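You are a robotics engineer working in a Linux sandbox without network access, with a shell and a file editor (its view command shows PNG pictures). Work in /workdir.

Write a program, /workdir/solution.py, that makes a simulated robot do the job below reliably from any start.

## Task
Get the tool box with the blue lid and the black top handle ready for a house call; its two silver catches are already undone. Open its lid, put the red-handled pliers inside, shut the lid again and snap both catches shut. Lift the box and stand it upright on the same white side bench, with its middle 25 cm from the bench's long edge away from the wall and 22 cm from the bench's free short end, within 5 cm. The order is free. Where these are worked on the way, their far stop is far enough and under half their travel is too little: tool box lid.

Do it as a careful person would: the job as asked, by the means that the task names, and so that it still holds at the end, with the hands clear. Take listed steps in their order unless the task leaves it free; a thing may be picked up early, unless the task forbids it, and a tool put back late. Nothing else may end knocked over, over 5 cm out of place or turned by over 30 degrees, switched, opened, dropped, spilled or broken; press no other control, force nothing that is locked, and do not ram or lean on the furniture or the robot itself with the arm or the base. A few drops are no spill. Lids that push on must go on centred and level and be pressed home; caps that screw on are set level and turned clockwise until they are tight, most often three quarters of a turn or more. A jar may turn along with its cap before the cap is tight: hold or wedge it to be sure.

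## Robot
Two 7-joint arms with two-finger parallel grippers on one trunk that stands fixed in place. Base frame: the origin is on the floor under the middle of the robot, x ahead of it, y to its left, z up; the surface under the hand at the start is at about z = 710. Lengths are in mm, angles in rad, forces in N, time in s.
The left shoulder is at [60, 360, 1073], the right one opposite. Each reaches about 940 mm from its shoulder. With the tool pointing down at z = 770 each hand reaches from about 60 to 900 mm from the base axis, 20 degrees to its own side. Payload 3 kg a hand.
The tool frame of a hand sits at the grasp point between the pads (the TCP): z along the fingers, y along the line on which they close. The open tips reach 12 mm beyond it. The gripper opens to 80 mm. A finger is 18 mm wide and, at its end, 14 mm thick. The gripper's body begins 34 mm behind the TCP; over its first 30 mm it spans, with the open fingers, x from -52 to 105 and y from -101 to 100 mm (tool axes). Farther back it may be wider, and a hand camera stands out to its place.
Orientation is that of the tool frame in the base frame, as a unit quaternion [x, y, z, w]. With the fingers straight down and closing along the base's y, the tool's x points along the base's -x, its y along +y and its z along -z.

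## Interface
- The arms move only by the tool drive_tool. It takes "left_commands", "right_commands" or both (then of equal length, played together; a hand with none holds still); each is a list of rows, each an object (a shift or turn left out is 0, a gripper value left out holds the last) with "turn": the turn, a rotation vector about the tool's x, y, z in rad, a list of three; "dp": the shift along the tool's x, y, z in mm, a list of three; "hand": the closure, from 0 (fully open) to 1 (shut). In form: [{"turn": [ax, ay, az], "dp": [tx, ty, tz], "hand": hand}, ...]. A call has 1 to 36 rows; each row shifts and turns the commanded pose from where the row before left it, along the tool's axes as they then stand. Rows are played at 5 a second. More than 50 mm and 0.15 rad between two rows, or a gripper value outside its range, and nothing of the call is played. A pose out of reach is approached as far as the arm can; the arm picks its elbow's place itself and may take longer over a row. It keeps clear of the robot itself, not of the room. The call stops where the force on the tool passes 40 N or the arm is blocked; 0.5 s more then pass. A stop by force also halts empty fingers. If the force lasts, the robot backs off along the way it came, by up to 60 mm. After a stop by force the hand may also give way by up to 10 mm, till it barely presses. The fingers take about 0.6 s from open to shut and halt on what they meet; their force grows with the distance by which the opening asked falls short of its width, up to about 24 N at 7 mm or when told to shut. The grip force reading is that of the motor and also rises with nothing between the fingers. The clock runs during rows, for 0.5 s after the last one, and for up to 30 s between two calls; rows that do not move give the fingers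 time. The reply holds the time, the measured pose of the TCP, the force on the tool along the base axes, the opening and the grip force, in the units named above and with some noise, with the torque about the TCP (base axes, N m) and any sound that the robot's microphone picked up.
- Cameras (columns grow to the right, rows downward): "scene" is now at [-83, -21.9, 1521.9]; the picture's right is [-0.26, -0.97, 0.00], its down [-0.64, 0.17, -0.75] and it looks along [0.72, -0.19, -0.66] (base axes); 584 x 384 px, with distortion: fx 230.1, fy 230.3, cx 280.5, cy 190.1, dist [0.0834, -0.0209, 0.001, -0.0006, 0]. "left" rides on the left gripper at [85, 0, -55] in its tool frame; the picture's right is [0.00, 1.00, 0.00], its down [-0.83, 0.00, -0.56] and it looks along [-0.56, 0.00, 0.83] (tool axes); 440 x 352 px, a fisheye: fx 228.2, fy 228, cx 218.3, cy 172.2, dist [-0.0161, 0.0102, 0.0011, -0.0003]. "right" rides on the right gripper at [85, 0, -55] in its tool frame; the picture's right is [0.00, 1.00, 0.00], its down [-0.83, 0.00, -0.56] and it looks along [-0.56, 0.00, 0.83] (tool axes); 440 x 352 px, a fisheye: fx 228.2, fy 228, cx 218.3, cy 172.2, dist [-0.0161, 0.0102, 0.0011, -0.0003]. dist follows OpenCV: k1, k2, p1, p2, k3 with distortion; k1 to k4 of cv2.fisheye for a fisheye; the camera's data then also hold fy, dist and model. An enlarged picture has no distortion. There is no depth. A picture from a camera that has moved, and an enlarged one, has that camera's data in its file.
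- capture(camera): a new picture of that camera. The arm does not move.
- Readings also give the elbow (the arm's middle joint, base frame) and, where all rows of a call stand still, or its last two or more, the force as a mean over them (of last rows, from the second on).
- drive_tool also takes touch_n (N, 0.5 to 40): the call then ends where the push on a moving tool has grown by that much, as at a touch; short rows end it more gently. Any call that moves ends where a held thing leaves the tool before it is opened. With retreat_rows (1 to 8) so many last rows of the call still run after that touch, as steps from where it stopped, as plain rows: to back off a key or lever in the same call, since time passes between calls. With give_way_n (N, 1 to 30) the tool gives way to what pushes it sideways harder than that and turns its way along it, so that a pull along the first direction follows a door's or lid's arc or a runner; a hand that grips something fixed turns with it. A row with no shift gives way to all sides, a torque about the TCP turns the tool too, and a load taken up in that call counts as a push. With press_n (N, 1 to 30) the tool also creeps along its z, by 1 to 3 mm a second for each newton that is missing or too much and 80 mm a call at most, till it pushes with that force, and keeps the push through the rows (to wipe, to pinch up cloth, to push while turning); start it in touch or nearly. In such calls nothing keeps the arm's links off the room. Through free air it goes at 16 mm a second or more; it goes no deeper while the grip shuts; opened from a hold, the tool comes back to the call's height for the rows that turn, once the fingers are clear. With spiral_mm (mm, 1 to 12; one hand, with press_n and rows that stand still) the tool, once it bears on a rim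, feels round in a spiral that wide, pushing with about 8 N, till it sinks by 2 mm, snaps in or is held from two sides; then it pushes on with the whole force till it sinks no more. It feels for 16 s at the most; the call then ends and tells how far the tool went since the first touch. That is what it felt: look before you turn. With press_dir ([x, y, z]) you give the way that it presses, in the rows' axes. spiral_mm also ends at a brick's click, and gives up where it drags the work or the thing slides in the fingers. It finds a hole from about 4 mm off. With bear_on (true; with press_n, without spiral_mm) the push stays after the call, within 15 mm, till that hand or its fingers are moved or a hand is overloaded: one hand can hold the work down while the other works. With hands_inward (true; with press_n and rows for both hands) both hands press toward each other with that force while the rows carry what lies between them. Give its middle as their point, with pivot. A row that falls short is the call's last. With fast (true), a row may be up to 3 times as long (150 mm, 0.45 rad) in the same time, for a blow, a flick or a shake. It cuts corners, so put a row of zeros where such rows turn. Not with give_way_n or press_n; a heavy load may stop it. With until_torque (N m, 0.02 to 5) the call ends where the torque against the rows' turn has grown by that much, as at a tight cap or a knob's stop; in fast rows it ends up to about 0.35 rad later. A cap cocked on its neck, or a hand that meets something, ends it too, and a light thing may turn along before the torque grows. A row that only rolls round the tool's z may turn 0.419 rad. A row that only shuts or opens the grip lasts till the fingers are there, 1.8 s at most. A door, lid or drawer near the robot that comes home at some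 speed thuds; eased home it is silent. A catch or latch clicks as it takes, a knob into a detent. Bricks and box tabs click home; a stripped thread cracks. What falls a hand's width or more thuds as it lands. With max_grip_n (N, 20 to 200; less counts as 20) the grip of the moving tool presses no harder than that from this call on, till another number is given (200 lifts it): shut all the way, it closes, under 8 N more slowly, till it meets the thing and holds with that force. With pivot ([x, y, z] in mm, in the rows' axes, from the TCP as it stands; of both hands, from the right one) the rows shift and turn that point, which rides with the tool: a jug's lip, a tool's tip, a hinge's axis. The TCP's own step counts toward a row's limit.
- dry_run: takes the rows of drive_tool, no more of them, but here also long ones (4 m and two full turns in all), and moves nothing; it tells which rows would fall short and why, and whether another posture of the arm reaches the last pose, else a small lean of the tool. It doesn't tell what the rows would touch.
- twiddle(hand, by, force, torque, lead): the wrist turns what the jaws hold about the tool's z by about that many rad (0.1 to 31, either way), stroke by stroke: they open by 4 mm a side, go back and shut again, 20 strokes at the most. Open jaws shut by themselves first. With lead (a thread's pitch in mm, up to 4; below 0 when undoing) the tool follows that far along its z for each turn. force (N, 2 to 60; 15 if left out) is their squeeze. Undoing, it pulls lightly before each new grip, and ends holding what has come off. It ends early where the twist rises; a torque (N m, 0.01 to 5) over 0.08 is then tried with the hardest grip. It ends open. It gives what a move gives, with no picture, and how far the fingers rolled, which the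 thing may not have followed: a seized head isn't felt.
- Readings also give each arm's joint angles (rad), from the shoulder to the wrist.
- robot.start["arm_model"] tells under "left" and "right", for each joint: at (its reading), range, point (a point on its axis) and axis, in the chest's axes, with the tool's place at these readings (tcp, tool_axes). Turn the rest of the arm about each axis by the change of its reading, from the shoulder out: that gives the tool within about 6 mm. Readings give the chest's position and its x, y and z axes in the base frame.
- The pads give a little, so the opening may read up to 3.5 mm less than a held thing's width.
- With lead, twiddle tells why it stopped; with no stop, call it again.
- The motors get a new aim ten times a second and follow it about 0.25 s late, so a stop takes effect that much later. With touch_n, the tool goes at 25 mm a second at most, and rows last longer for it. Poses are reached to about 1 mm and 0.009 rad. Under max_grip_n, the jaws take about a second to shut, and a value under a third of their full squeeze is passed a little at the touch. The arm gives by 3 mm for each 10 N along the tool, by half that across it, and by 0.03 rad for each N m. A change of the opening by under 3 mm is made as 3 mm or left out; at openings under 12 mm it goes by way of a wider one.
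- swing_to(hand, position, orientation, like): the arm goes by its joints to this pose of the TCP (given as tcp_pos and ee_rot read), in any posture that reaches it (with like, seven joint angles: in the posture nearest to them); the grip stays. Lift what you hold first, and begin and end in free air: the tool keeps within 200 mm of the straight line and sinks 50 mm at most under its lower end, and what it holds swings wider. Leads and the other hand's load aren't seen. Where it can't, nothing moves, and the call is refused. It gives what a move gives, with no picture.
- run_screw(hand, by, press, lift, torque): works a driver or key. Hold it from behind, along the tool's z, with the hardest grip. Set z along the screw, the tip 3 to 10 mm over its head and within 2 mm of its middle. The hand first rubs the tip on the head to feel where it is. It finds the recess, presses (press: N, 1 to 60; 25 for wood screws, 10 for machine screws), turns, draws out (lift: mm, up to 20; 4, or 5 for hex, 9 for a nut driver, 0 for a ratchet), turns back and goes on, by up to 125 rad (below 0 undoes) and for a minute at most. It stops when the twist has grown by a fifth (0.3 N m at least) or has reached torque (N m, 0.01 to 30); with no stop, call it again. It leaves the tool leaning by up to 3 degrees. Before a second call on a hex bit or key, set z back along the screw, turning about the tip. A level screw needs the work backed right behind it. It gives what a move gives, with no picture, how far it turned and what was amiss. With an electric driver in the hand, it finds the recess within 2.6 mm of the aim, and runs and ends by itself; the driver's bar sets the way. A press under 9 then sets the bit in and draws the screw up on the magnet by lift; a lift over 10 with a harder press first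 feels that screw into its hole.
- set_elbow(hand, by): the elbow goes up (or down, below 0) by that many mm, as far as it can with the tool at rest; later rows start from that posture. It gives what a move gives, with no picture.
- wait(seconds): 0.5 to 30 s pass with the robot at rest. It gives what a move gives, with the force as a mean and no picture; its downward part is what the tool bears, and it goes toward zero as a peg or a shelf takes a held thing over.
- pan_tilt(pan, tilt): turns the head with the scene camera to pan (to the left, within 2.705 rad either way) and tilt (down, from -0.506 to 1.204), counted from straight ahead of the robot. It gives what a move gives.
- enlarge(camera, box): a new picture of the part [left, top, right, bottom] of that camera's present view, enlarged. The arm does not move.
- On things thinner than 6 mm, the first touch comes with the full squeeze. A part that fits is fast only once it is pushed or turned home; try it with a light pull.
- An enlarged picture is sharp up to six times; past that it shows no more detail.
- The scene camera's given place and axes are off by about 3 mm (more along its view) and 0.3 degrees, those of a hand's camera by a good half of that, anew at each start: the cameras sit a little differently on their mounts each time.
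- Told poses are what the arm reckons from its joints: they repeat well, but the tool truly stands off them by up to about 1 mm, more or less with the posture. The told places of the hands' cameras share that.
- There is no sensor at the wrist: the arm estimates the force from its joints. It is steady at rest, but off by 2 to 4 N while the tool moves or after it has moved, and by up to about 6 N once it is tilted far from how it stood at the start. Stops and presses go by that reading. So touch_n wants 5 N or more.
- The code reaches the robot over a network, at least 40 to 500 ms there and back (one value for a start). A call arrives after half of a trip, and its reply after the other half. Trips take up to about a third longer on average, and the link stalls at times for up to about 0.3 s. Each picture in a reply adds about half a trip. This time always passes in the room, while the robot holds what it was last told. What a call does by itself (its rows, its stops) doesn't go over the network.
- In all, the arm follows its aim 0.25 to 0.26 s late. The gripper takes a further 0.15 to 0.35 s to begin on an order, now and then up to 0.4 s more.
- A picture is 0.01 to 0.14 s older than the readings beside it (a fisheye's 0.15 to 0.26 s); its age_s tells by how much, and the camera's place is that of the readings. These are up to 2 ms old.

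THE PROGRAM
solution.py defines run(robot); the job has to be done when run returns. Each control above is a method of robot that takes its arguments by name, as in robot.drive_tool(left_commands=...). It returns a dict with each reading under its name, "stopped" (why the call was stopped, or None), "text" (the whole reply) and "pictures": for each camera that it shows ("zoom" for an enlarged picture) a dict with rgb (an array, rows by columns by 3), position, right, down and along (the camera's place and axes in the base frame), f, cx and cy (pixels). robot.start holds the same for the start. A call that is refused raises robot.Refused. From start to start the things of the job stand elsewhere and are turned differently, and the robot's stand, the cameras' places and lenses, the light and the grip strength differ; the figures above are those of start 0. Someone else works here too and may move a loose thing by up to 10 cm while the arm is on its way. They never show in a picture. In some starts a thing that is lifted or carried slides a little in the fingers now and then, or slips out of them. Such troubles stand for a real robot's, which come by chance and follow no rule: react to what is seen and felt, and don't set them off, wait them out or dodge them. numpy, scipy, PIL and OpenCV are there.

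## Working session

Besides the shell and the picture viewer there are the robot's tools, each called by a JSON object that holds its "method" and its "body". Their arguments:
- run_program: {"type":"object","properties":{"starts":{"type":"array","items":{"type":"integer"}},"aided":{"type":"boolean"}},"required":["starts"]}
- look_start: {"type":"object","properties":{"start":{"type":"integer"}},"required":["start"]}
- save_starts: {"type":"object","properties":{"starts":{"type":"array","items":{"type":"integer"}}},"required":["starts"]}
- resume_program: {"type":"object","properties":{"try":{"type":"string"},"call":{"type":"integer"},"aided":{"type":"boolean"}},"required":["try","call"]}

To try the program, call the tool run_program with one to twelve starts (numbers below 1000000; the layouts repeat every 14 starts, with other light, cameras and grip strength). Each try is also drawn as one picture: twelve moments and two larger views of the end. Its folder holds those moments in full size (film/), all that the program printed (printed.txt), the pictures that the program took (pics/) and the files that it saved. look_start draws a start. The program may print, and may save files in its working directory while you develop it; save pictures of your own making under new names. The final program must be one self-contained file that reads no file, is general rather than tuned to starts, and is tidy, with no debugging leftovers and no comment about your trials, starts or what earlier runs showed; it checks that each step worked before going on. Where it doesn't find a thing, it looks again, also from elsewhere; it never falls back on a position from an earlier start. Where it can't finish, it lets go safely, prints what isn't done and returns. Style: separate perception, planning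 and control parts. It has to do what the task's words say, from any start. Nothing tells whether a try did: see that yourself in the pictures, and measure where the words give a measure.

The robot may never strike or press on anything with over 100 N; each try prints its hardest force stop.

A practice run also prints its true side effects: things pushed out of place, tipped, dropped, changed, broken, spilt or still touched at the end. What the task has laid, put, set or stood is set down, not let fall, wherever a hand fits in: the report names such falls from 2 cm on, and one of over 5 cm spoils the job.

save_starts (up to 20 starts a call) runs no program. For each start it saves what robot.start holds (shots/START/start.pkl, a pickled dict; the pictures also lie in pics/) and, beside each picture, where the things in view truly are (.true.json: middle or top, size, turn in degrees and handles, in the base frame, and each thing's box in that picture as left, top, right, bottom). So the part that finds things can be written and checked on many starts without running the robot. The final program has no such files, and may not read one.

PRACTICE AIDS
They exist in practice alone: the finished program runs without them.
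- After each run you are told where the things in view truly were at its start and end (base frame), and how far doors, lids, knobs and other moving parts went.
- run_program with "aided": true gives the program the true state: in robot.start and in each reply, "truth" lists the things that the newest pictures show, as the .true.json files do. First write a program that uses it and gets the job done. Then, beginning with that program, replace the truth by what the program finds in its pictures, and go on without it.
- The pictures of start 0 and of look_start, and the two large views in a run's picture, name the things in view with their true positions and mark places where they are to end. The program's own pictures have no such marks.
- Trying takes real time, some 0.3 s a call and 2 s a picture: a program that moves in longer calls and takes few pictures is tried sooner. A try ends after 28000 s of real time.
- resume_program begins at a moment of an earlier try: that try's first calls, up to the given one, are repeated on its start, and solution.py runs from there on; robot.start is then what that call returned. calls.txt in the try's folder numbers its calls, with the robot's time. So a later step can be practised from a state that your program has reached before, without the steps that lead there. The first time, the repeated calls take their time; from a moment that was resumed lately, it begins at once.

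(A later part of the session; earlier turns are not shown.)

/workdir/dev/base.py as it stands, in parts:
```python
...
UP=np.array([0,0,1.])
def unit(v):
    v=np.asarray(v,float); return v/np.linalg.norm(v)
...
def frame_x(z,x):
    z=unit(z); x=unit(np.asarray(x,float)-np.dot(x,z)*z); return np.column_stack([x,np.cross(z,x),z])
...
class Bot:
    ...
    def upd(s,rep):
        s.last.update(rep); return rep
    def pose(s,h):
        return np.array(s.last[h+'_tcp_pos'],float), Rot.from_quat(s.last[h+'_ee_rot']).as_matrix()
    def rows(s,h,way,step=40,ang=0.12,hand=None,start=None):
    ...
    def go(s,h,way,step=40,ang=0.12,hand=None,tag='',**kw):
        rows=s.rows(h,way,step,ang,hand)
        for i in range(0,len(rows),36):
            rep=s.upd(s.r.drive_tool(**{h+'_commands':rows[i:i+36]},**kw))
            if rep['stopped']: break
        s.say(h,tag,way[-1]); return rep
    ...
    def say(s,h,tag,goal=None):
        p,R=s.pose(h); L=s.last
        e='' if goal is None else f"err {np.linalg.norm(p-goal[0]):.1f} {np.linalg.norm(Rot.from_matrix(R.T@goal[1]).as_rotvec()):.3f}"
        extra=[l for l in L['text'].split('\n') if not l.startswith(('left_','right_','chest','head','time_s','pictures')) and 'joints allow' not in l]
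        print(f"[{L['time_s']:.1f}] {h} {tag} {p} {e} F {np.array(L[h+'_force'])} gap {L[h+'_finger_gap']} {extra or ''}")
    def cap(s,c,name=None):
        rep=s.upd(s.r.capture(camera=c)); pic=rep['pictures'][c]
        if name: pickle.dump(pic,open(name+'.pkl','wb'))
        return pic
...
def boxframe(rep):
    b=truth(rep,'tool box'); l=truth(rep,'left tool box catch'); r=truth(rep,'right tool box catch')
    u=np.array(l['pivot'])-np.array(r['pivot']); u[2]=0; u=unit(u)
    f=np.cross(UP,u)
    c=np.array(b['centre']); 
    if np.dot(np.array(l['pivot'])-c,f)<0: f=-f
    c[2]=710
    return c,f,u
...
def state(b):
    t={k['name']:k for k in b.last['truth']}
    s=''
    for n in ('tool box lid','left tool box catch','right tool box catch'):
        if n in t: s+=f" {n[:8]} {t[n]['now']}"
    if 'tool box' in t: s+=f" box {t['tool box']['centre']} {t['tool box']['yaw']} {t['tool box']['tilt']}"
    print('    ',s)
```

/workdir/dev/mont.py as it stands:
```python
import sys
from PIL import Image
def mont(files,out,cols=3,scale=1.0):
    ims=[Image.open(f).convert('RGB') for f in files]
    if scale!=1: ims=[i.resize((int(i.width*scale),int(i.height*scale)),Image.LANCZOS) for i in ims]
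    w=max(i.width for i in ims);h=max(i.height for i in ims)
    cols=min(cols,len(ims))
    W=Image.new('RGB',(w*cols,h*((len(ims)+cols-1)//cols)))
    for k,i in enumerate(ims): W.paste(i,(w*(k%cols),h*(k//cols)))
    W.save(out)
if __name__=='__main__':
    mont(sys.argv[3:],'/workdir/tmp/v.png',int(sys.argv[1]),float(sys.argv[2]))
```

{"method": "resume_program", "body": {"try": "runs/008_start0", "call": 30, "aided": true}}

```text
start 0: the program ran to its end; ended at 57 s after 13 calls; force stops 1, the hardest at 44 N; side effects: field box lid is still touched; field box catch left is still touched; picture: runs/010_start0/film.png
truly, at the start (base frame, mm): tool box lid middle [670.0, 80.0, 874.0], turned to -0.0 degrees (shut 0.0, open 105.0); pliers middle [594.0, -231.0, 718.0], turned 126.0 degrees; tool box middle [669.0, 80.0, 771.0], turned -133.0 degrees; left tool box catch middle [651.0, 249.0, 796.0], turned to 90.0 degrees (shut 0.0, open 90.0); right tool box catch middle [500.0, 84.0, 796.0], turned to 90.0 degrees (shut 0.0, open 90.0)
truly, at the end (base frame, mm): tool box lid middle [664.0, 86.0, 874.0], turned to -0.0 degrees (shut 0.0, open 105.0); pliers middle [594.0, -231.0, 718.0], turned 126.0 degrees; tool box middle [663.0, 86.0, 771.0], turned -135.0 degrees; left tool box catch middle [667.0, 242.0, 828.0], turned to 5.0 degrees (shut 0.0, open 90.0); right tool box catch middle [500.0, 92.0, 821.0], turned to 32.3 degrees (shut 0.0, open 90.0); portable television middle [830.0, -288.0, 835.0], turned -135.0 degrees; small black monitor middle [960.0, -317.0, 910.0], turned -135.0 degrees
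truly, parts that move: tool box lid turns from 0 (shut) to 105 (open) degrees: -0 at the start, -0 to -0 on the way, -0 at the end; left tool box catch turns from 0 (shut) to 90 (open) degrees: 90 at the start, 4.1 to 90 on the way, 5 at the end; right tool box catch turns from 0 (shut) to 90 (open) degrees: 90 at the start, 32.2 to 90 on the way, 32.3 at the end
[40.3] left  [629.6 268.  852.3] err 2.1 0.005 F [-2.  -1.3 -0.5] gap 0.0 
[44.7] right  [838.4  77.  920.3] err 0.3 0.006 F [ 0.2 -4.  -0.3] gap 0.0 
[46.5] right  [839.8  74.8 867.1] err 3.3 0.020 F [ 2.8 -6.6  3.3] gap 0.0 
[0.482, 1.243, 0.035, 0.822, 0.408, 0.48, 0.904]
[48.0] right  [831.8  82.9 863.7] err 1.3 0.005 F [ 4.3 -7.   0.9] gap 0.0 
      tool box -0.0 left too 5.0 right to 32.2 box [660.0, 90.0, 771.0] -134.0 0
[50.6] left a=136 [640.6 259.  853. ] err 3.6 0.009 F [-8.9  2.4  4.3] gap 0.0 
      tool box -0.0 left too 4.1 right to 32.2 box [660.0, 91.0, 771.0] -134.0 0
      R [5.1, -6.8, 1.3]
[51.8] left a=135 [643.6 258.4 853.4] err 3.0 0.004 F [-9.7  3.5 10.3] gap 0.0 
      tool box -0.0 left too 4.3 right to 32.3 box [661.0, 90.0, 771.0] -134.0 0
      R [5.3, -7.3, 1.0]
[52.8] left a=134 [644.4 257.8 853.7] err 3.3 0.007 F [-9.9  6.5 14.4] gap 0.0 
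      tool box -0.0 left too 4.4 right to 32.3 box [662.0, 90.0, 771.0] -134.0 0
      R [5.0, -7.1, 1.0]
[53.8] left a=133 [645.7 257.  853.3] err 2.9 0.006 F [-11.3   9.4  22.2] gap 0.0 
      tool box -0.0 left too 4.6 right to 32.3 box [662.0, 89.0, 771.0] -135.0 0
      R [3.3, -7.5, 1.6]
[54.9] left a=132 [646.4 256.7 853.3] err 3.2 0.004 F [-10.7  12.   26.9] gap 0.0 
      tool box -0.0 left too 4.8 right to 32.3 box [662.0, 89.0, 771.0] -135.0 0
      R [3.5, -8.9, 1.5]
[55.9] left a=131 [646.4 256.6 853.3] err 3.6 0.005 F [-10.2  16.8  31.6] gap 0.0 
      tool box -0.0 left too 4.7 right to 32.3 box [662.0, 89.0, 771.0] -135.0 0
      R [3.9, -9.0, 1.7]
[57.0] left a=130 [648.6 256.3 853.5] err 4.2 0.011 F [-1.7  1.3  3.9] gap 9.5 ['stops so far: 1, the hardest at 44 N', 'stopped in row 3 (left hand): the force on the tool passed its limit at 44 N (the readings are from after the stop); the commanded pose is now the measured one']
      tool box -0.0 left too 5.1 right to 32.3 box [663.0, 86.0, 771.0] -135.0 0
      R [0.7, -3.5, -0.7]
```

```bash
cd /workdir; head -12 $(ls -d runs/*_start0 | tail -1)/printed.txt | cut -c1-220
```

```text
[40.3] left  [629.6 268.  852.3] err 2.1 0.005 F [-2.  -1.3 -0.5] gap 0.0 
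[44.7] right  [838.4  77.  920.3] err 0.3 0.006 F [ 0.2 -4.  -0.3] gap 0.0 
[46.5] right  [839.8  74.8 867.1] err 3.3 0.020 F [ 2.8 -6.6  3.3] gap 0.0 
[0.482, 1.243, 0.035, 0.822, 0.408, 0.48, 0.904]
[48.0] right  [831.8  82.9 863.7] err 1.3 0.005 F [ 4.3 -7.   0.9] gap 0.0 
      tool box -0.0 left too 5.0 right to 32.2 box [660.0, 90.0, 771.0] -134.0 0
[50.6] left a=136 [640.6 259.  853. ] err 3.6 0.009 F [-8.9  2.4  4.3] gap 0.0 
      tool box -0.0 left too 4.1 right to 32.2 box [660.0, 91.0, 771.0] -134.0 0
      R [5.1, -6.8, 1.3]
[51.8] left a=135 [643.6 258.4 853.4] err 3.0 0.004 F [-9.7  3.5 10.3] gap 0.0 
      tool box -0.0 left too 4.3 right to 32.3 box [661.0, 90.0, 771.0] -134.0 0
      R [5.3, -7.3, 1.0]
```

```bash
cd /workdir; cat > dev/e9.py <<'EOF'
def run(robot):
    b=Bot(robot)
    f=unit([-0.735,0.678,0]); u=np.cross(f,UP); c=np.array([671,79,710])-4.5*f
    P=lambda a,bb,z: c+f*a+u*bb+UP*z
    h='left'
    def tool(p,cam=-1):
        p=np.radians(p); z=-f*np.cos(p)-UP*np.sin(p); return frame_x(z,cam*(-f*np.sin(p)+UP*np.cos(p)))
    R=tool(45); off=R@np.array([-9,0,12.]); y=112
    R2=tool(68); off2=R2@np.array([-9,0,12.])
    b.go(h,[(P(150,y,110)-off,R),(P(150,y,124)-off2,R2)],step=10)
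    Rr=frame_x(-UP+0.35*u,-u)
    b.go('right',[(P(-40,-50,330),Rr),(P(-40,112,205),Rr)],hand=1.0)
    b.go('right',[(P(-40,112,186),Rr)],step=10); print(b.last['right_joint angles'])
    for z in (183,181,179,177):
        b.go('right',[(P(-40,112,z),Rr)],step=3); state(b)
        if b.last['right_force'][2]>18: break
    for a in range(130,110,-1):
        b.go(h,[(P(a,y,124)-off2,R2)],step=2,tag=f'a={a}'); state(b); print('      R',b.last['right_force'])
        if 'click' in b.last['text'] or b.last['stopped']: break
    b.cap(h)
EOF
cat dev/base.py dev/e9.py > solution.py
```

```text
(no output)
```

{"method": "resume_program", "body": {"try": "runs/008_start0", "call": 30, "aided": true}}

```text
start 0: the program ran to its end; ended at 97 s after 28 calls; force stops 0; side effects: field box lid is still touched; picture: runs/011_start0/film.png
truly, at the start (base frame, mm): tool box lid middle [670.0, 80.0, 874.0], turned to -0.0 degrees (shut 0.0, open 105.0); pliers middle [594.0, -231.0, 718.0], turned 126.0 degrees; tool box middle [669.0, 80.0, 771.0], turned -133.0 degrees; left tool box catch middle [651.0, 249.0, 796.0], turned to 90.0 degrees (shut 0.0, open 90.0); right tool box catch middle [500.0, 84.0, 796.0], turned to 90.0 degrees (shut 0.0, open 90.0)
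truly, at the end (base frame, mm): tool box lid middle [672.0, 79.0, 874.0], turned to -0.0 degrees (shut 0.0, open 105.0); tool box middle [671.0, 79.0, 771.0], turned -133.0 degrees; left tool box catch middle [669.0, 235.0, 828.0], turned to 5.0 degrees (shut 0.0, open 90.0); right tool box catch middle [507.0, 79.0, 821.0], turned to 32.7 degrees (shut 0.0, open 90.0); portable television middle [830.0, -288.0, 835.0], turned -135.0 degrees
truly, parts that move: tool box lid turns from 0 (shut) to 105 (open) degrees: -0 at the start, -0 to -0 on the way, -0 at the end; left tool box catch turns from 0 (shut) to 90 (open) degrees: 90 at the start, 4.5 to 90 on the way, 5 at the end; right tool box catch turns from 0 (shut) to 90 (open) degrees: 90 at the start, 32.2 to 90 on the way, 32.7 at the end
771.0] -133.0 0
      R [-9.2, -7.6, 32.5]
[66.5] left a=123 [641.6 257.4 840.6] err 11.3 0.006 F [-0.8 -0.4 -0.2] gap 0.0 
      tool box -0.0 left too 5.0 right to 32.4 box [671.0, 79.0, 771.0] -133.0 0
      R [-9.2, -7.7, 32.8]
[68.5] left a=122 [641.6 257.4 840.6] err 12.3 0.006 F [-0.8 -0.6 -0.2] gap 0.0 
      tool box -0.0 left too 5.0 right to 32.4 box [671.0, 79.0, 771.0] -133.0 0
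      R [-9.3, -7.7, 32.7]
[70.5] left a=121 [641.6 257.4 840.6] err 13.3 0.006 F [-0.9 -0.5 -0.2] gap 0.0 
      tool box -0.0 left too 5.0 right to 32.4 box [671.0, 79.0, 771.0] -133.0 0
      R [-9.3, -7.8, 32.7]
[72.8] left a=120 [641.6 257.4 840.6] err 14.3 0.006 F [-0.9 -0.5 -0.2] gap 0.0 
      tool box -0.0 left too 5.0 right to 32.4 box [671.0, 79.0, 771.0] -133.0 0
      R [-9.0, -7.6, 32.7]
[75.0] left a=119 [641.6 257.4 840.6] err 15.3 0.006 F [-0.9 -0.3 -0.1] gap 0.0 
      tool box -0.0 left too 5.0 right to 32.5 box [671.0, 79.0, 771.0] -133.0 0
      R [-9.1, -8.2, 32.5]
[77.4] left a=118 [641.6 257.4 840.6] err 16.3 0.006 F [-0.8 -0.3 -0.1] gap 0.0 
      tool box -0.0 left too 5.0 right to 32.5 box [671.0, 79.0, 771.0] -133.0 0
      R [-8.9, -7.6, 32.5]
[79.8] left a=117 [641.6 257.4 840.6] err 17.3 0.006 F [-0.9 -0.2 -0.1] gap 0.0 
      tool box -0.0 left too 5.0 right to 32.5 box [671.0, 79.0, 771.0] -133.0 0
      R [-9.0, -7.7, 32.7]
[82.4] left a=116 [641.6 257.4 840.6] err 18.3 0.006 F [-0.9 -0.3 -0.1] gap 0.0 
      tool box -0.0 left too 5.0 right to 32.5 box [671.0, 79.0, 771.0] -133.0 0
      R [-8.8, -7.8, 32.5]
[85.0] left a=115 [641.6 257.4 840.6] err 19.3 0.006 F [-0.9 -0.2 -0.1] gap 0.0 
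      tool box -0.0 left too 5.0 right to 32.5 box [671.0, 79.0, 771.0] -133.0 0
      R [-9.1, -7.6, 32.6]
[87.8] left a=114 [641.6 257.4 840.6] err 20.3 0.006 F [-0.8 -0.4  0. ] gap 0.0 
      tool box -0.0 left too 5.0 right to 32.6 box [671.0, 79.0, 771.0] -133.0 0
      R [-8.8, -7.6, 32.4]
[90.6] left a=113 [641.6 257.4 840.6] err 21.3 0.006 F [-0.8 -0.4 -0.1] gap 0.0 
      tool box -0.0 left too 5.0 right to 32.6 box [671.0, 79.0, 771.0] -133.0 0
      R [-8.9, -7.7, 32.5]
[93.8] left a=112 [641.6 257.4 840.6] err 22.3 0.006 F [-0.8 -0.4  0.1] gap 0.0 
      tool box -0.0 left too 5.0 right to 32.6 box [671.0, 79.0, 771.0] -133.0 0
      R [-8.7, -7.5, 32.5]
[96.8] left a=111 [641.6 257.4 840.6] err 23.3 0.006 F [-0.8 -0.4  0. ] gap 0.0 
      tool box -0.0 left too 5.0 right to 32.6 box [671.0, 79.0, 771.0] -133.0 0
      R [-8.7, -7.6, 32.5]
```

```bash
cd /workdir; head -12 $(ls -d runs/*_start0 | tail -1)/printed.txt | cut -c1-220
```

```text
[40.5] left  [631.4 266.7 842.6] err 2.3 0.005 F [-0.6 -0.5 -0.8] gap 0.0 
[45.2] right  [778.7 128.9 916.5] err 2.9 0.006 F [ 0.  -2.2  0.8] gap 0.0 ['right hand out of reach, approached as far as the arm can: row 19 (row 19: the arm is stretched; short by 3.0 mm and 0.0 rad)']
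[46.5] right  [778.1 130.4 899.9] err 4.3 0.006 F [-0.9 -1.2  6.5] gap 0.0 
[0.562, 1.312, 0.079, 0.492, 0.012, 1.009, -0.264]
[47.3] right  [778.1 130.4 899.8] err 7.0 0.006 F [-1.3 -1.   6.5] gap 0.0 ['right hand out of reach, approached as far as the arm can: row 1 (row 1: the arm is stretched; short by 4.0 mm and 0.0 rad)']
      tool box -0.0 left too 5.0 right to 32.2 box [671.0, 79.0, 771.0] -133.0 0
[48.5] right  [778.  130.4 899.8] err 9.0 0.008 F [-2.2 -1.2 16.6] gap 0.0 
      tool box -0.0 left too 5.0 right to 32.2 box [671.0, 79.0, 771.0] -133.0 0
[49.3] right  [778.  130.4 899.8] err 11.0 0.008 F [-2.3 -1.1 16.3] gap 0.0 ['right hand out of reach, approached as far as the arm can: row 1 (row 1: the arm is stretched; short by 4.0 mm and 0.0 rad)']
      tool box -0.0 left too 5.0 right to 32.2 box [671.0, 79.0, 771.0] -133.0 0
[51.2] right  [778.  130.3 899.8] err 12.9 0.010 F [-9.5 -8.  32.2] gap 0.0 
      tool box -0.0 left too 5.0 right to 32.2 box [671.0, 79.0, 771.0] -133.0 0
```

```bash
cd /workdir; sed -n 13,26p runs/011_start0/printed.txt | cut -c1-260; python3 dev/mont.py 2 1 runs/011_start0/pics/$(ls runs/011_start0/pics | grep left.png | tail -1) runs/011_start0/film/11*.png
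```

```text
[55.6] left a=130 [641.4 257.7 840.9] err 4.7 0.006 F [-0.8 -0.4 -0.1] gap 0.0 
      tool box -0.0 left too 5.0 right to 32.3 box [671.0, 79.0, 771.0] -133.0 0
      R [-10.0, -8.1, 32.8]
[56.9] left a=129 [641.6 257.4 840.6] err 5.4 0.006 F [-0.9 -0.4 -0.2] gap 0.0 
      tool box -0.0 left too 5.0 right to 32.3 box [671.0, 79.0, 771.0] -133.0 0
      R [-9.1, -7.9, 32.7]
[58.3] left a=128 [641.6 257.4 840.6] err 6.4 0.006 F [-0.9 -0.3 -0.1] gap 0.0 
      tool box -0.0 left too 5.0 right to 32.3 box [671.0, 79.0, 771.0] -133.0 0
      R [-9.1, -8.0, 32.5]
[59.7] left a=127 [641.6 257.4 840.6] err 7.4 0.006 F [-0.8 -0.5 -0.1] gap 0.0 
      tool box -0.0 left too 5.0 right to 32.3 box [671.0, 79.0, 771.0] -133.0 0
      R [-9.1, -7.7, 32.6]
[61.3] left a=126 [641.6 257.4 840.6] err 8.4 0.006 F [-0.9 -0.5 -0.1] gap 0.0 
      tool box -0.0 left too 5.0 right to 32.3 box [671.0, 79.0, 771.0] -133.0 0
```

View /workdir/tmp/v.png

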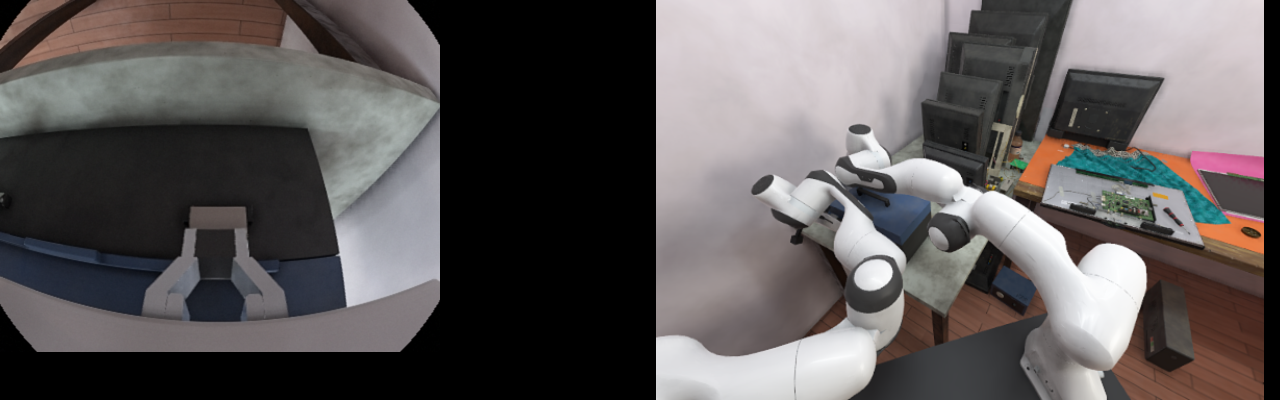

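```bash
cd /workdir; sed -n 30,42p runs/011_start0/calls.txt; cat > dev/e10.py <<'EOF'
def run(robot):
    b=Bot(robot)
    f=unit([-0.735,0.678,0]); u=np.cross(f,UP); c=np.array([671,79,710])-4.5*f
    print(robot.start['text'])
    for h,d in (('left',-f*15),('left',-f*40),('left',f*20),('left',-UP*20)):
        p,R=b.pose(h)
        print(h,d,robot.dry_run(**{h+'_commands':b.rows(h,[(p+d,R)],step=5)})['text'])
    p,R=b.pose('left')
    b.go('left',[(p-f*6,R)],step=6); print(b.last['text'])
    p,R=b.pose('right')
    b.go('right',[(p+UP*15,R)],step=6)
    p,R=b.pose('left')
    b.go('left',[(p-f*3,R)],step=6)
EOF
cat dev/base.py dev/e10.py > solution.py
```

```text
30 38.2 s capture
31 40.5 s drive_tool
32 45.2 s drive_tool
33 46.5 s drive_tool
34 47.3 s drive_tool
35 48.5 s drive_tool
36 49.3 s drive_tool
37 51.2 s drive_tool
38 55.6 s drive_tool
39 56.9 s drive_tool
40 58.3 s drive_tool
41 59.7 s drive_tool
42 61.3 s drive_tool
```

{"method": "resume_program", "body": {"try": "runs/011_start0", "call": 40, "aided": true}}

```text
start 0: the program ran to its end; ended at 61 s after 7 calls; force stops 0; side effects: field box lid is still touched; picture: runs/012_start0/film.png
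truly, at the start (base frame, mm): tool box lid middle [670.0, 80.0, 874.0], turned to -0.0 degrees (shut 0.0, open 105.0); pliers middle [594.0, -231.0, 718.0], turned 126.0 degrees; tool box middle [669.0, 80.0, 771.0], turned -133.0 degrees; left tool box catch middle [651.0, 249.0, 796.0], turned to 90.0 degrees (shut 0.0, open 90.0); right tool box catch middle [500.0, 84.0, 796.0], turned to 90.0 degrees (shut 0.0, open 90.0)
truly, at the end (base frame, mm): tool box lid middle [672.0, 79.0, 874.0], turned to -0.0 degrees (shut 0.0, open 105.0); tool box middle [671.0, 79.0, 771.0], turned -133.0 degrees; left tool box catch middle [669.0, 235.0, 828.0], turned to 5.0 degrees (shut 0.0, open 90.0); right tool box catch middle [507.0, 79.0, 821.0], turned to 32.3 degrees (shut 0.0, open 90.0); portable television middle [830.0, -288.0, 835.0], turned -135.0 degrees
truly, parts that move: tool box lid turns from 0 (shut) to 105 (open) degrees: -0 at the start, -0 to -0 on the way, -0 at the end; left tool box catch turns from 0 (shut) to 90 (open) degrees: 90 at the start, 4.5 to 90 on the way, 5 at the end; right tool box catch turns from 0 (shut) to 90 (open) degrees: 90 at the start, 32.2 to 90 on the way, 32.3 at the end

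right_force: [-9.1, -8.0, 32.5]
right_torque: [0.06, 0.35, 0.27]
right_finger_gap: 0.0
right_gripper_force: 19.0
right_joint angles: [0.571, 1.349, 0.056, 0.426, 0.028, 1.033, -0.257]
right_elbow: [332.1, -179.8, 1062.0]
left joints allow a turn about the tool's z of: [2.094, 0.0]
chest position: [-1.0, -0.3, 1072.8]
chest axes: [[1.0, 0.0, 0.001], [0.0, 1.0, 0.0003], [-0.001, -0.0003, 1.0]]
head pan, tilt: [-0.264, 0.728]
left [ 11.03 -10.17  -0.  ] left hand would fall short: row 1, 2, 3 (row 1: the arm would meet the other arm; short by 5.0 mm and 0.0 rad; another posture of the arm reaches the last pose)
left [ 29.4  -27.12  -0.  ] left hand would fall short: row 1, 2, 3, 4, 5, 6, 7, 8, 9 (row 1: the arm would meet the other arm; short by 4.0 mm and 0.0 rad; another posture of the arm reaches the last pose)
left [-14.7   13.56   0.  ] every row is in reach
left [ -0.  -0. -20.] every row is in reach
[59.5] left  [641.4 257.5 840.9] err 6.0 0.000 F [-0.8 -0.5 -0.1] gap 0.0 ['left hand out of reach, approached as far as the arm can: row 1 (row 1: the arm would meet the other arm; short by 3.0 mm and 0.0 rad)']
time_s: 59.5
left_tcp_pos: [641.4, 257.5, 840.9]
left_ee_rot: [0.355, 0.915, -0.069, 0.179]
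left_force: [-0.8, -0.5, -0.1]
left_torque: [-0.31, 0.13, -0.09]
left_finger_gap: 0.0
left_gripper_force: 18.5
left_joint angles: [-1.682, -1.707, 1.621, 2.182, 2.096, 1.564, -1.457]
left_elbow: [177.1, 59.1, 1026.0]
left hand out of reach, approached as far as the arm can: row 1 (row 1: the arm would meet the other arm; short by 3.0 mm and 0.0 rad)
right_tcp_pos: [778.0, 130.2, 899.7]
right_ee_rot: [-0.393, 0.903, 0.067, 0.158]
right_force: [-9.2, -7.9, 32.8]
right_torque: [0.06, 0.36, 0.29]
right_finger_gap: 0.0
right_gripper_force: 18.7
right_joint angles: [0.571, 1.349, 0.056, 0.426, 0.028, 1.033, -0.257]
right_elbow: [332.1, -179.8, 1062.0]
left joints allow a turn about the tool's z of: [2.094, 0.0]
chest position: [-1.0, -0.3, 1072.8]
chest axes: [[1.0, 0.0, 0.001], [0.0, 1.0, 0.0003], [-0.001, -0.0003, 1.0]]
head pan, tilt: [-0.264, 0.728]
[60.3] right  [778.  130.2 899.7] err 15.0 0.000 F [-9.3 -7.7 32.9] gap 0.0 ['right hand out of reach, approached as far as the arm can: row 1 (row 1: the arm is stretched; short by 5.0 mm and 0.0 rad)']
[61.1] left  [641.4 257.5 840.9] err 3.0 0.000 F [-0.9 -0.3 -0.1] gap 0.0 ['left hand out of reach, approached as far as the arm can: row 1 (row 1: the arm would meet the other arm; short by 3.0 mm and 0.0 rad)']
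```

```bash
cd /workdir; cat >> dev/base.py <<'EOF'
class Kin:
    def __init__(s,m,chest):
        s.q0=np.array(m['at']); s.lim=np.array(m['range']); s.pt=np.array(m['point'])+chest; s.ax=np.array(m['axis']); s.ax/=np.linalg.norm(s.ax,axis=1)[:,None]
        s.tcp=np.array(m['tcp'])+chest; s.R0=np.array(m['tool_axes']).T
        s.K=np.array([np.cross(np.eye(3),a) for a in s.ax]); s.K2=s.K@s.K
    def fk(s,q):
        d=q-s.q0; Rs=np.eye(3)+np.sin(d)[:,None,None]*s.K+(1-np.cos(d))[:,None,None]*s.K2
        R=np.eye(3); t=np.zeros(3); P=np.empty((7,3)); A=np.empty((7,3))
        for i in range(7):
            P[i]=R@s.pt[i]+t; A[i]=R@s.ax[i]; R=R@Rs[i]; t=P[i]-R@s.pt[i]
        return R@s.tcp+t,R@s.R0,P,A
    def ik(s,q,p,R,W=np.ones(7),n=20):
        q=np.array(q,float)
        for _ in range(n):
            pp,RR,P,A=s.fk(q)
            e=np.r_[(p-pp)/1000,Rot.from_matrix(R@RR.T).as_rotvec()*.2]
            if np.linalg.norm(e)<1e-4: break
            J=np.vstack([np.cross(A,pp-P).T/1000,A.T*.2])*W
            dq=W*(J.T@np.linalg.solve(J@J.T+1e-5*np.eye(6),e))
            q=np.clip(q+dq*min(1,0.3/np.abs(dq).max()),s.lim[:,0],s.lim[:,1])
        return q,np.linalg.norm(e)
EOF
cat > dev/e11.py <<'EOF'
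def run(robot):
    b=Bot(robot); log=[]
    c,f,u=boxframe(robot.start); c=c-4.5*f
    P=lambda a,bb,z: c+f*a+u*bb+UP*z
    def tool(p,cam=-1):
        p=np.radians(p); z=-f*np.cos(p)-UP*np.sin(p); return frame_x(z,cam*(-f*np.sin(p)+UP*np.cos(p)))
    def rec(h,tag): log.append((h,tag,*b.pose(h),np.array(b.last[h+'_joint angles']),b.last[h+'_elbow']))
    def slow(h,way):
        rows=b.rows(h,way,40,0.12)
        for i in range(0,len(rows),2):
            b.upd(robot.drive_tool(**{h+'_commands':rows[i:i+2]})); rec(h,'m')
    b.go('right',[(np.array([450,-400,1250.]),b.pose('right')[1])])
    h='left'; rec(h,'s')
    R=tool(45)
    slow(h,[(P(240,-112,240),R),(P(190,-112,120),R),(P(190,112,120),R),(P(120,0,300),tool(70)),(P(-100,0,400),tool(80)),(P(120,0,400),tool(90))])
    k=Kin(robot.start['arm_model'][h],np.array(robot.start['chest position']))
    q0=np.array(robot.start['left_joint angles'])
    for p,R,like in ((P(200,0,300),tool(60),[0.3,0,0,2.3,0.3,0.5,-0.8]),(P(200,0,300),tool(60),[-0.5,0.3,0.8,2.3,-0.3,0.5,-0.2]),(P(200,0,300),tool(60,1),[0.3,0,0,2.3,0.3,0.5,-3.3])):
        q,e=k.ik(like,p,R,n=60); print('plan',q,e)
        try:
            rep=b.upd(robot.swing_to(hand=h,position=p.tolist(),orientation=Rot.from_matrix(R).as_quat().tolist(),like=q.tolist())); b.say(h,'swing',(p,R)); print(b.last[h+'_joint angles']); rec(h,'s')
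        except robot.Refused as e: print('refused',e)
        slow(h,[(p-f*80,R),(p-f*80+UP*80,R)])
    pickle.dump((log,robot.start['arm_model']),open('log.pkl','wb'))
EOF
cat dev/base.py dev/e11.py > solution.py
```

```text
(no output)
```

{"method": "run_program", "body": {"starts": [0], "aided": true}}

```text
start 0: the program ran to its end; ended at 40 s after 29 calls; force stops 0; side effects: none; picture: runs/013_start0/film.png
truly, at the start (base frame, mm): tool box lid middle [670.0, 80.0, 874.0], turned to -0.0 degrees (shut 0.0, open 105.0); pliers middle [594.0, -231.0, 718.0], turned 126.0 degrees; tool box middle [669.0, 80.0, 771.0], turned -133.0 degrees; left tool box catch middle [651.0, 249.0, 796.0], turned to 90.0 degrees (shut 0.0, open 90.0); right tool box catch middle [500.0, 84.0, 796.0], turned to 90.0 degrees (shut 0.0, open 90.0)
truly, at the end (base frame, mm): tool box lid middle [670.0, 80.0, 874.0], turned to -0.0 degrees (shut 0.0, open 105.0); pliers middle [594.0, -231.0, 718.0], turned 126.0 degrees; tool box middle [669.0, 80.0, 771.0], turned -133.0 degrees; left tool box catch middle [651.0, 249.0, 796.0], turned to 90.0 degrees (shut 0.0, open 90.0); right tool box catch middle [500.0, 84.0, 796.0], turned to 90.0 degrees (shut 0.0, open 90.0)
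truly, parts that move: tool box lid turns from 0 (shut) to 105 (open) degrees: -0 at the start, -0 to -0 on the way, -0 at the end; left tool box catch turns from 0 (shut) to 90 (open) degrees: 90 at the start, 90 to 90 on the way, 90 at the end; right tool box catch turns from 0 (shut) to 90 (open) degrees: 90 at the start, 90 to 90 on the way, 90 at the end
[2.2] right  [ 448.9 -400.2 1250.5] err 1.2 0.004 F [-0.4 -0.9  1.5] gap 79.9 
plan [ 0.37 -0.22 -0.03  2.64  0.69  0.31 -1.03] 1.7652403968560577e-06
[26.8] left swing [ 525.5  212.  1009.4] err 0.8 0.003 F [ 0.7  0.1 -1.1] gap 79.9 
[0.375, -0.222, -0.038, 2.641, 0.695, 0.3, -1.033]
plan [-0.57 -0.34  0.89  2.59  1.1   0.51 -1.3 ] 7.937895933793159e-07
[31.0] left swing [ 525.9  212.5 1010. ] err 0.7 0.003 F [ 0.2 -0.2 -0.1] gap 79.9 
[-0.51, -0.312, 0.838, 2.588, 1.061, 0.483, -1.279]
plan [ 1.13 -0.35 -0.89  2.68 -0.03  0.22 -3.65] 8.072056936953627e-05
[37.4] left swing [ 525.5  211.7 1010.3] err 0.9 0.003 F [-0.1 -1.4 -0.7] gap 79.9 
[1.155, -0.354, -0.922, 2.679, -0.08, 0.225, -3.615]
```

```bash
cd /workdir; cat > tmp/ns.py <<'EOF'
import sys,glob; sys.path.insert(0,'/workdir/dev')
from base import *
log,am=pickle.load(open(sorted(glob.glob('runs/*/log.pkl'))[-1],'rb'))
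k=Kin(am['left'],np.array([0,0,1073.]))
prev=None
for h,tag,p,R,q,el in log:
    pp,RR,P,A=k.fk(q)
    if tag=='m':
        qq=prev[2]
        for t in np.linspace(0,1,5)[1:]:
            Ri=prev[1]@Rot.from_rotvec(t*Rot.from_matrix(prev[1].T@RR).as_rotvec()).as_matrix()
            qq,e=k.ik(qq,prev[0]+(pp-prev[0])*t,Ri)
        print(tag,q,'diff',qq-q,'fk',np.linalg.norm(pp-p).round(1),np.round(el))
    else: print(tag,q,np.round(el))
    prev=(pp,RR,q)
EOF
python3 tmp/ns.py
```

```text
s [ 0.06 -0.23  0.07  2.02  0.02  1.35  0.12] [  69.  353. 1399.]
m [ 0.11 -0.38  0.08  2.35  0.09  1.   -0.01] diff [-0. -0.  0.  0.  0.  0. -0.] fk 0.5 [  19.  358. 1397.]
m [ 0.21 -0.47  0.07  2.62  0.19  0.65 -0.18] diff [-0. -0.  0. -0.  0.  0. -0.] fk 0.5 [  -8.  369. 1392.]
m [ 0.42 -0.46 -0.02  2.85  0.38  0.25 -0.43] diff [ 0. -0. -0.  0. -0. -0.  0.] fk 0.6 [  -1.  389. 1393.]
m [ 1.32 -0.43 -0.76  2.97  0.64 -0.28 -0.84] diff [-0.02  0.    0.01  0.01 -0.05  0.    0.04] fk 0.8 [  96.  450. 1385.]
m [ 1.86 -0.32 -1.45  3.02  0.01 -0.57 -0.46] diff [ 0.06 -0.14  0.02 -0.01  0.29 -0.   -0.27] fk 0.3 [ 164.  422. 1376.]
m [ 1.88 -0.29 -1.49  3.02 -0.05 -0.57 -0.41] diff [ 0.01 -0.03  0.01  0.    0.05  0.   -0.05] fk 0.7 [ 164.  415. 1378.]
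m [ 1.93 -0.29 -1.54  3.01 -0.05 -0.58 -0.41] diff [ 0. -0.  0.  0.  0.  0. -0.] fk 0.5 [ 168.  413. 1376.]
m [ 1.79 -0.42 -1.66  2.93 -0.2  -0.44 -0.55] diff [ 0.  0. -0. -0. -0. -0.  0.] fk 0.3 [ 170.  474. 1359.]
m [ 1.72 -0.55 -1.76  2.8  -0.3  -0.27 -0.65] diff [ 0.  0. -0. -0. -0. -0.  0.] fk 0.4 [ 166.  523. 1335.]
m [ 1.57 -0.5  -1.57  2.72 -0.29 -0.07 -0.58] diff [ 0. -0. -0. -0. -0.  0.  0.] fk 0.4 [ 143.  511. 1350.]
m [ 1.27 -0.42 -1.09  2.64 -0.28  0.25 -0.36] diff [ 0. -0. -0. -0. -0.  0.  0.] fk 0.5 [ 101.  473. 1377.]
m [ 1.19 -0.43 -0.84  2.48 -0.29  0.59 -0.21] diff [ 0.01 -0.   -0.01 -0.   -0.01  0.    0.  ] fk 1.1 [  86.  460. 1383.]
m [ 1.3  -0.32 -0.84  2.25 -0.19  0.81 -0.19] diff [-0.01  0.    0.01  0.    0.01 -0.   -0.  ] fk 0.9 [ 107.  421. 1390.]
m [ 1.39 -0.04 -0.94  1.96  0.06  0.96 -0.33] diff [ 0.02 -0.   -0.02  0.   -0.   -0.    0.  ] fk 0.4 [ 132.  336. 1391.]
m [ 1.26  0.29 -0.92  1.59  0.33  1.19 -0.45] diff [ 0.01  0.01 -0.02 -0.    0.01  0.   -0.  ] fk 0.9 [ 164.  248. 1362.]
m [ 1.    0.6  -0.81  1.07  0.49  1.48 -0.44] diff [ 0.01  0.   -0.01 -0.    0.01  0.   -0.  ] fk 1.2 [ 231.  203. 1303.]
m [ 1.23  0.35 -0.94  1.42  0.33  1.41 -0.45] diff [-0.02 -0.01  0.03  0.   -0.02 -0.    0.01] fk 0.5 [ 174.  236. 1352.]
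m [ 1.4   0.05 -0.98  1.69  0.07  1.38 -0.34] diff [ 0.02  0.   -0.02 -0.    0.    0.   -0.  ] fk 1.2 [ 138.  310. 1386.]
m [ 1.44 -0.27 -0.91  1.88 -0.21  1.44 -0.17] diff [-0.02  0.01  0.02  0.    0.01 -0.   -0.01] fk 0.7 [ 120.  402. 1391.]
s [ 0.38 -0.22 -0.04  2.64  0.69  0.3  -1.03] [  72.  359. 1399.]
m [ 0.39 -0.02  0.01  2.42  0.62  0.3  -0.91] diff [-0.  0.  0. -0.  0.  0. -0.] fk 0.6 [ 130.  331. 1391.]
m [ 0.35 -0.16  0.01  2.36  0.42  0.48 -0.72] diff [ 0. -0. -0.  0. -0. -0.  0.] fk 1.3 [  90.  348. 1398.]
s [-0.51 -0.31  0.84  2.59  1.06  0.48 -1.28] [  51.  285. 1391.]
m [-0.62 -0.03  1.01  2.41  0.67  0.31 -0.94] diff [-0.03 -0.    0.03 -0.    0.    0.   -0.  ] fk 0.7 [ 129.  323. 1390.]
m [-0.62 -0.26  0.94  2.33  0.76  0.59 -0.95] diff [ 0.01  0.   -0.01  0.   -0.01 -0.    0.  ] fk 0.9 [  71.  286. 1391.]
s [ 1.16 -0.35 -0.92  2.68 -0.08  0.23 -3.62] [  95.  444. 1387.]
m [ 1.83 -0.24 -1.5   2.45 -0.04  0.23 -3.57] diff [-0.01  0.03  0.02 -0.    0.1   0.   -0.08] fk 0.6 [ 157.  404. 1382.]
m [ 1.5  -0.38 -1.15  2.37 -0.29  0.46 -3.36] diff [-0.07  0.05  0.07  0.    0.11 -0.01 -0.08] fk 0.6 [ 129.  450. 1379.]
```

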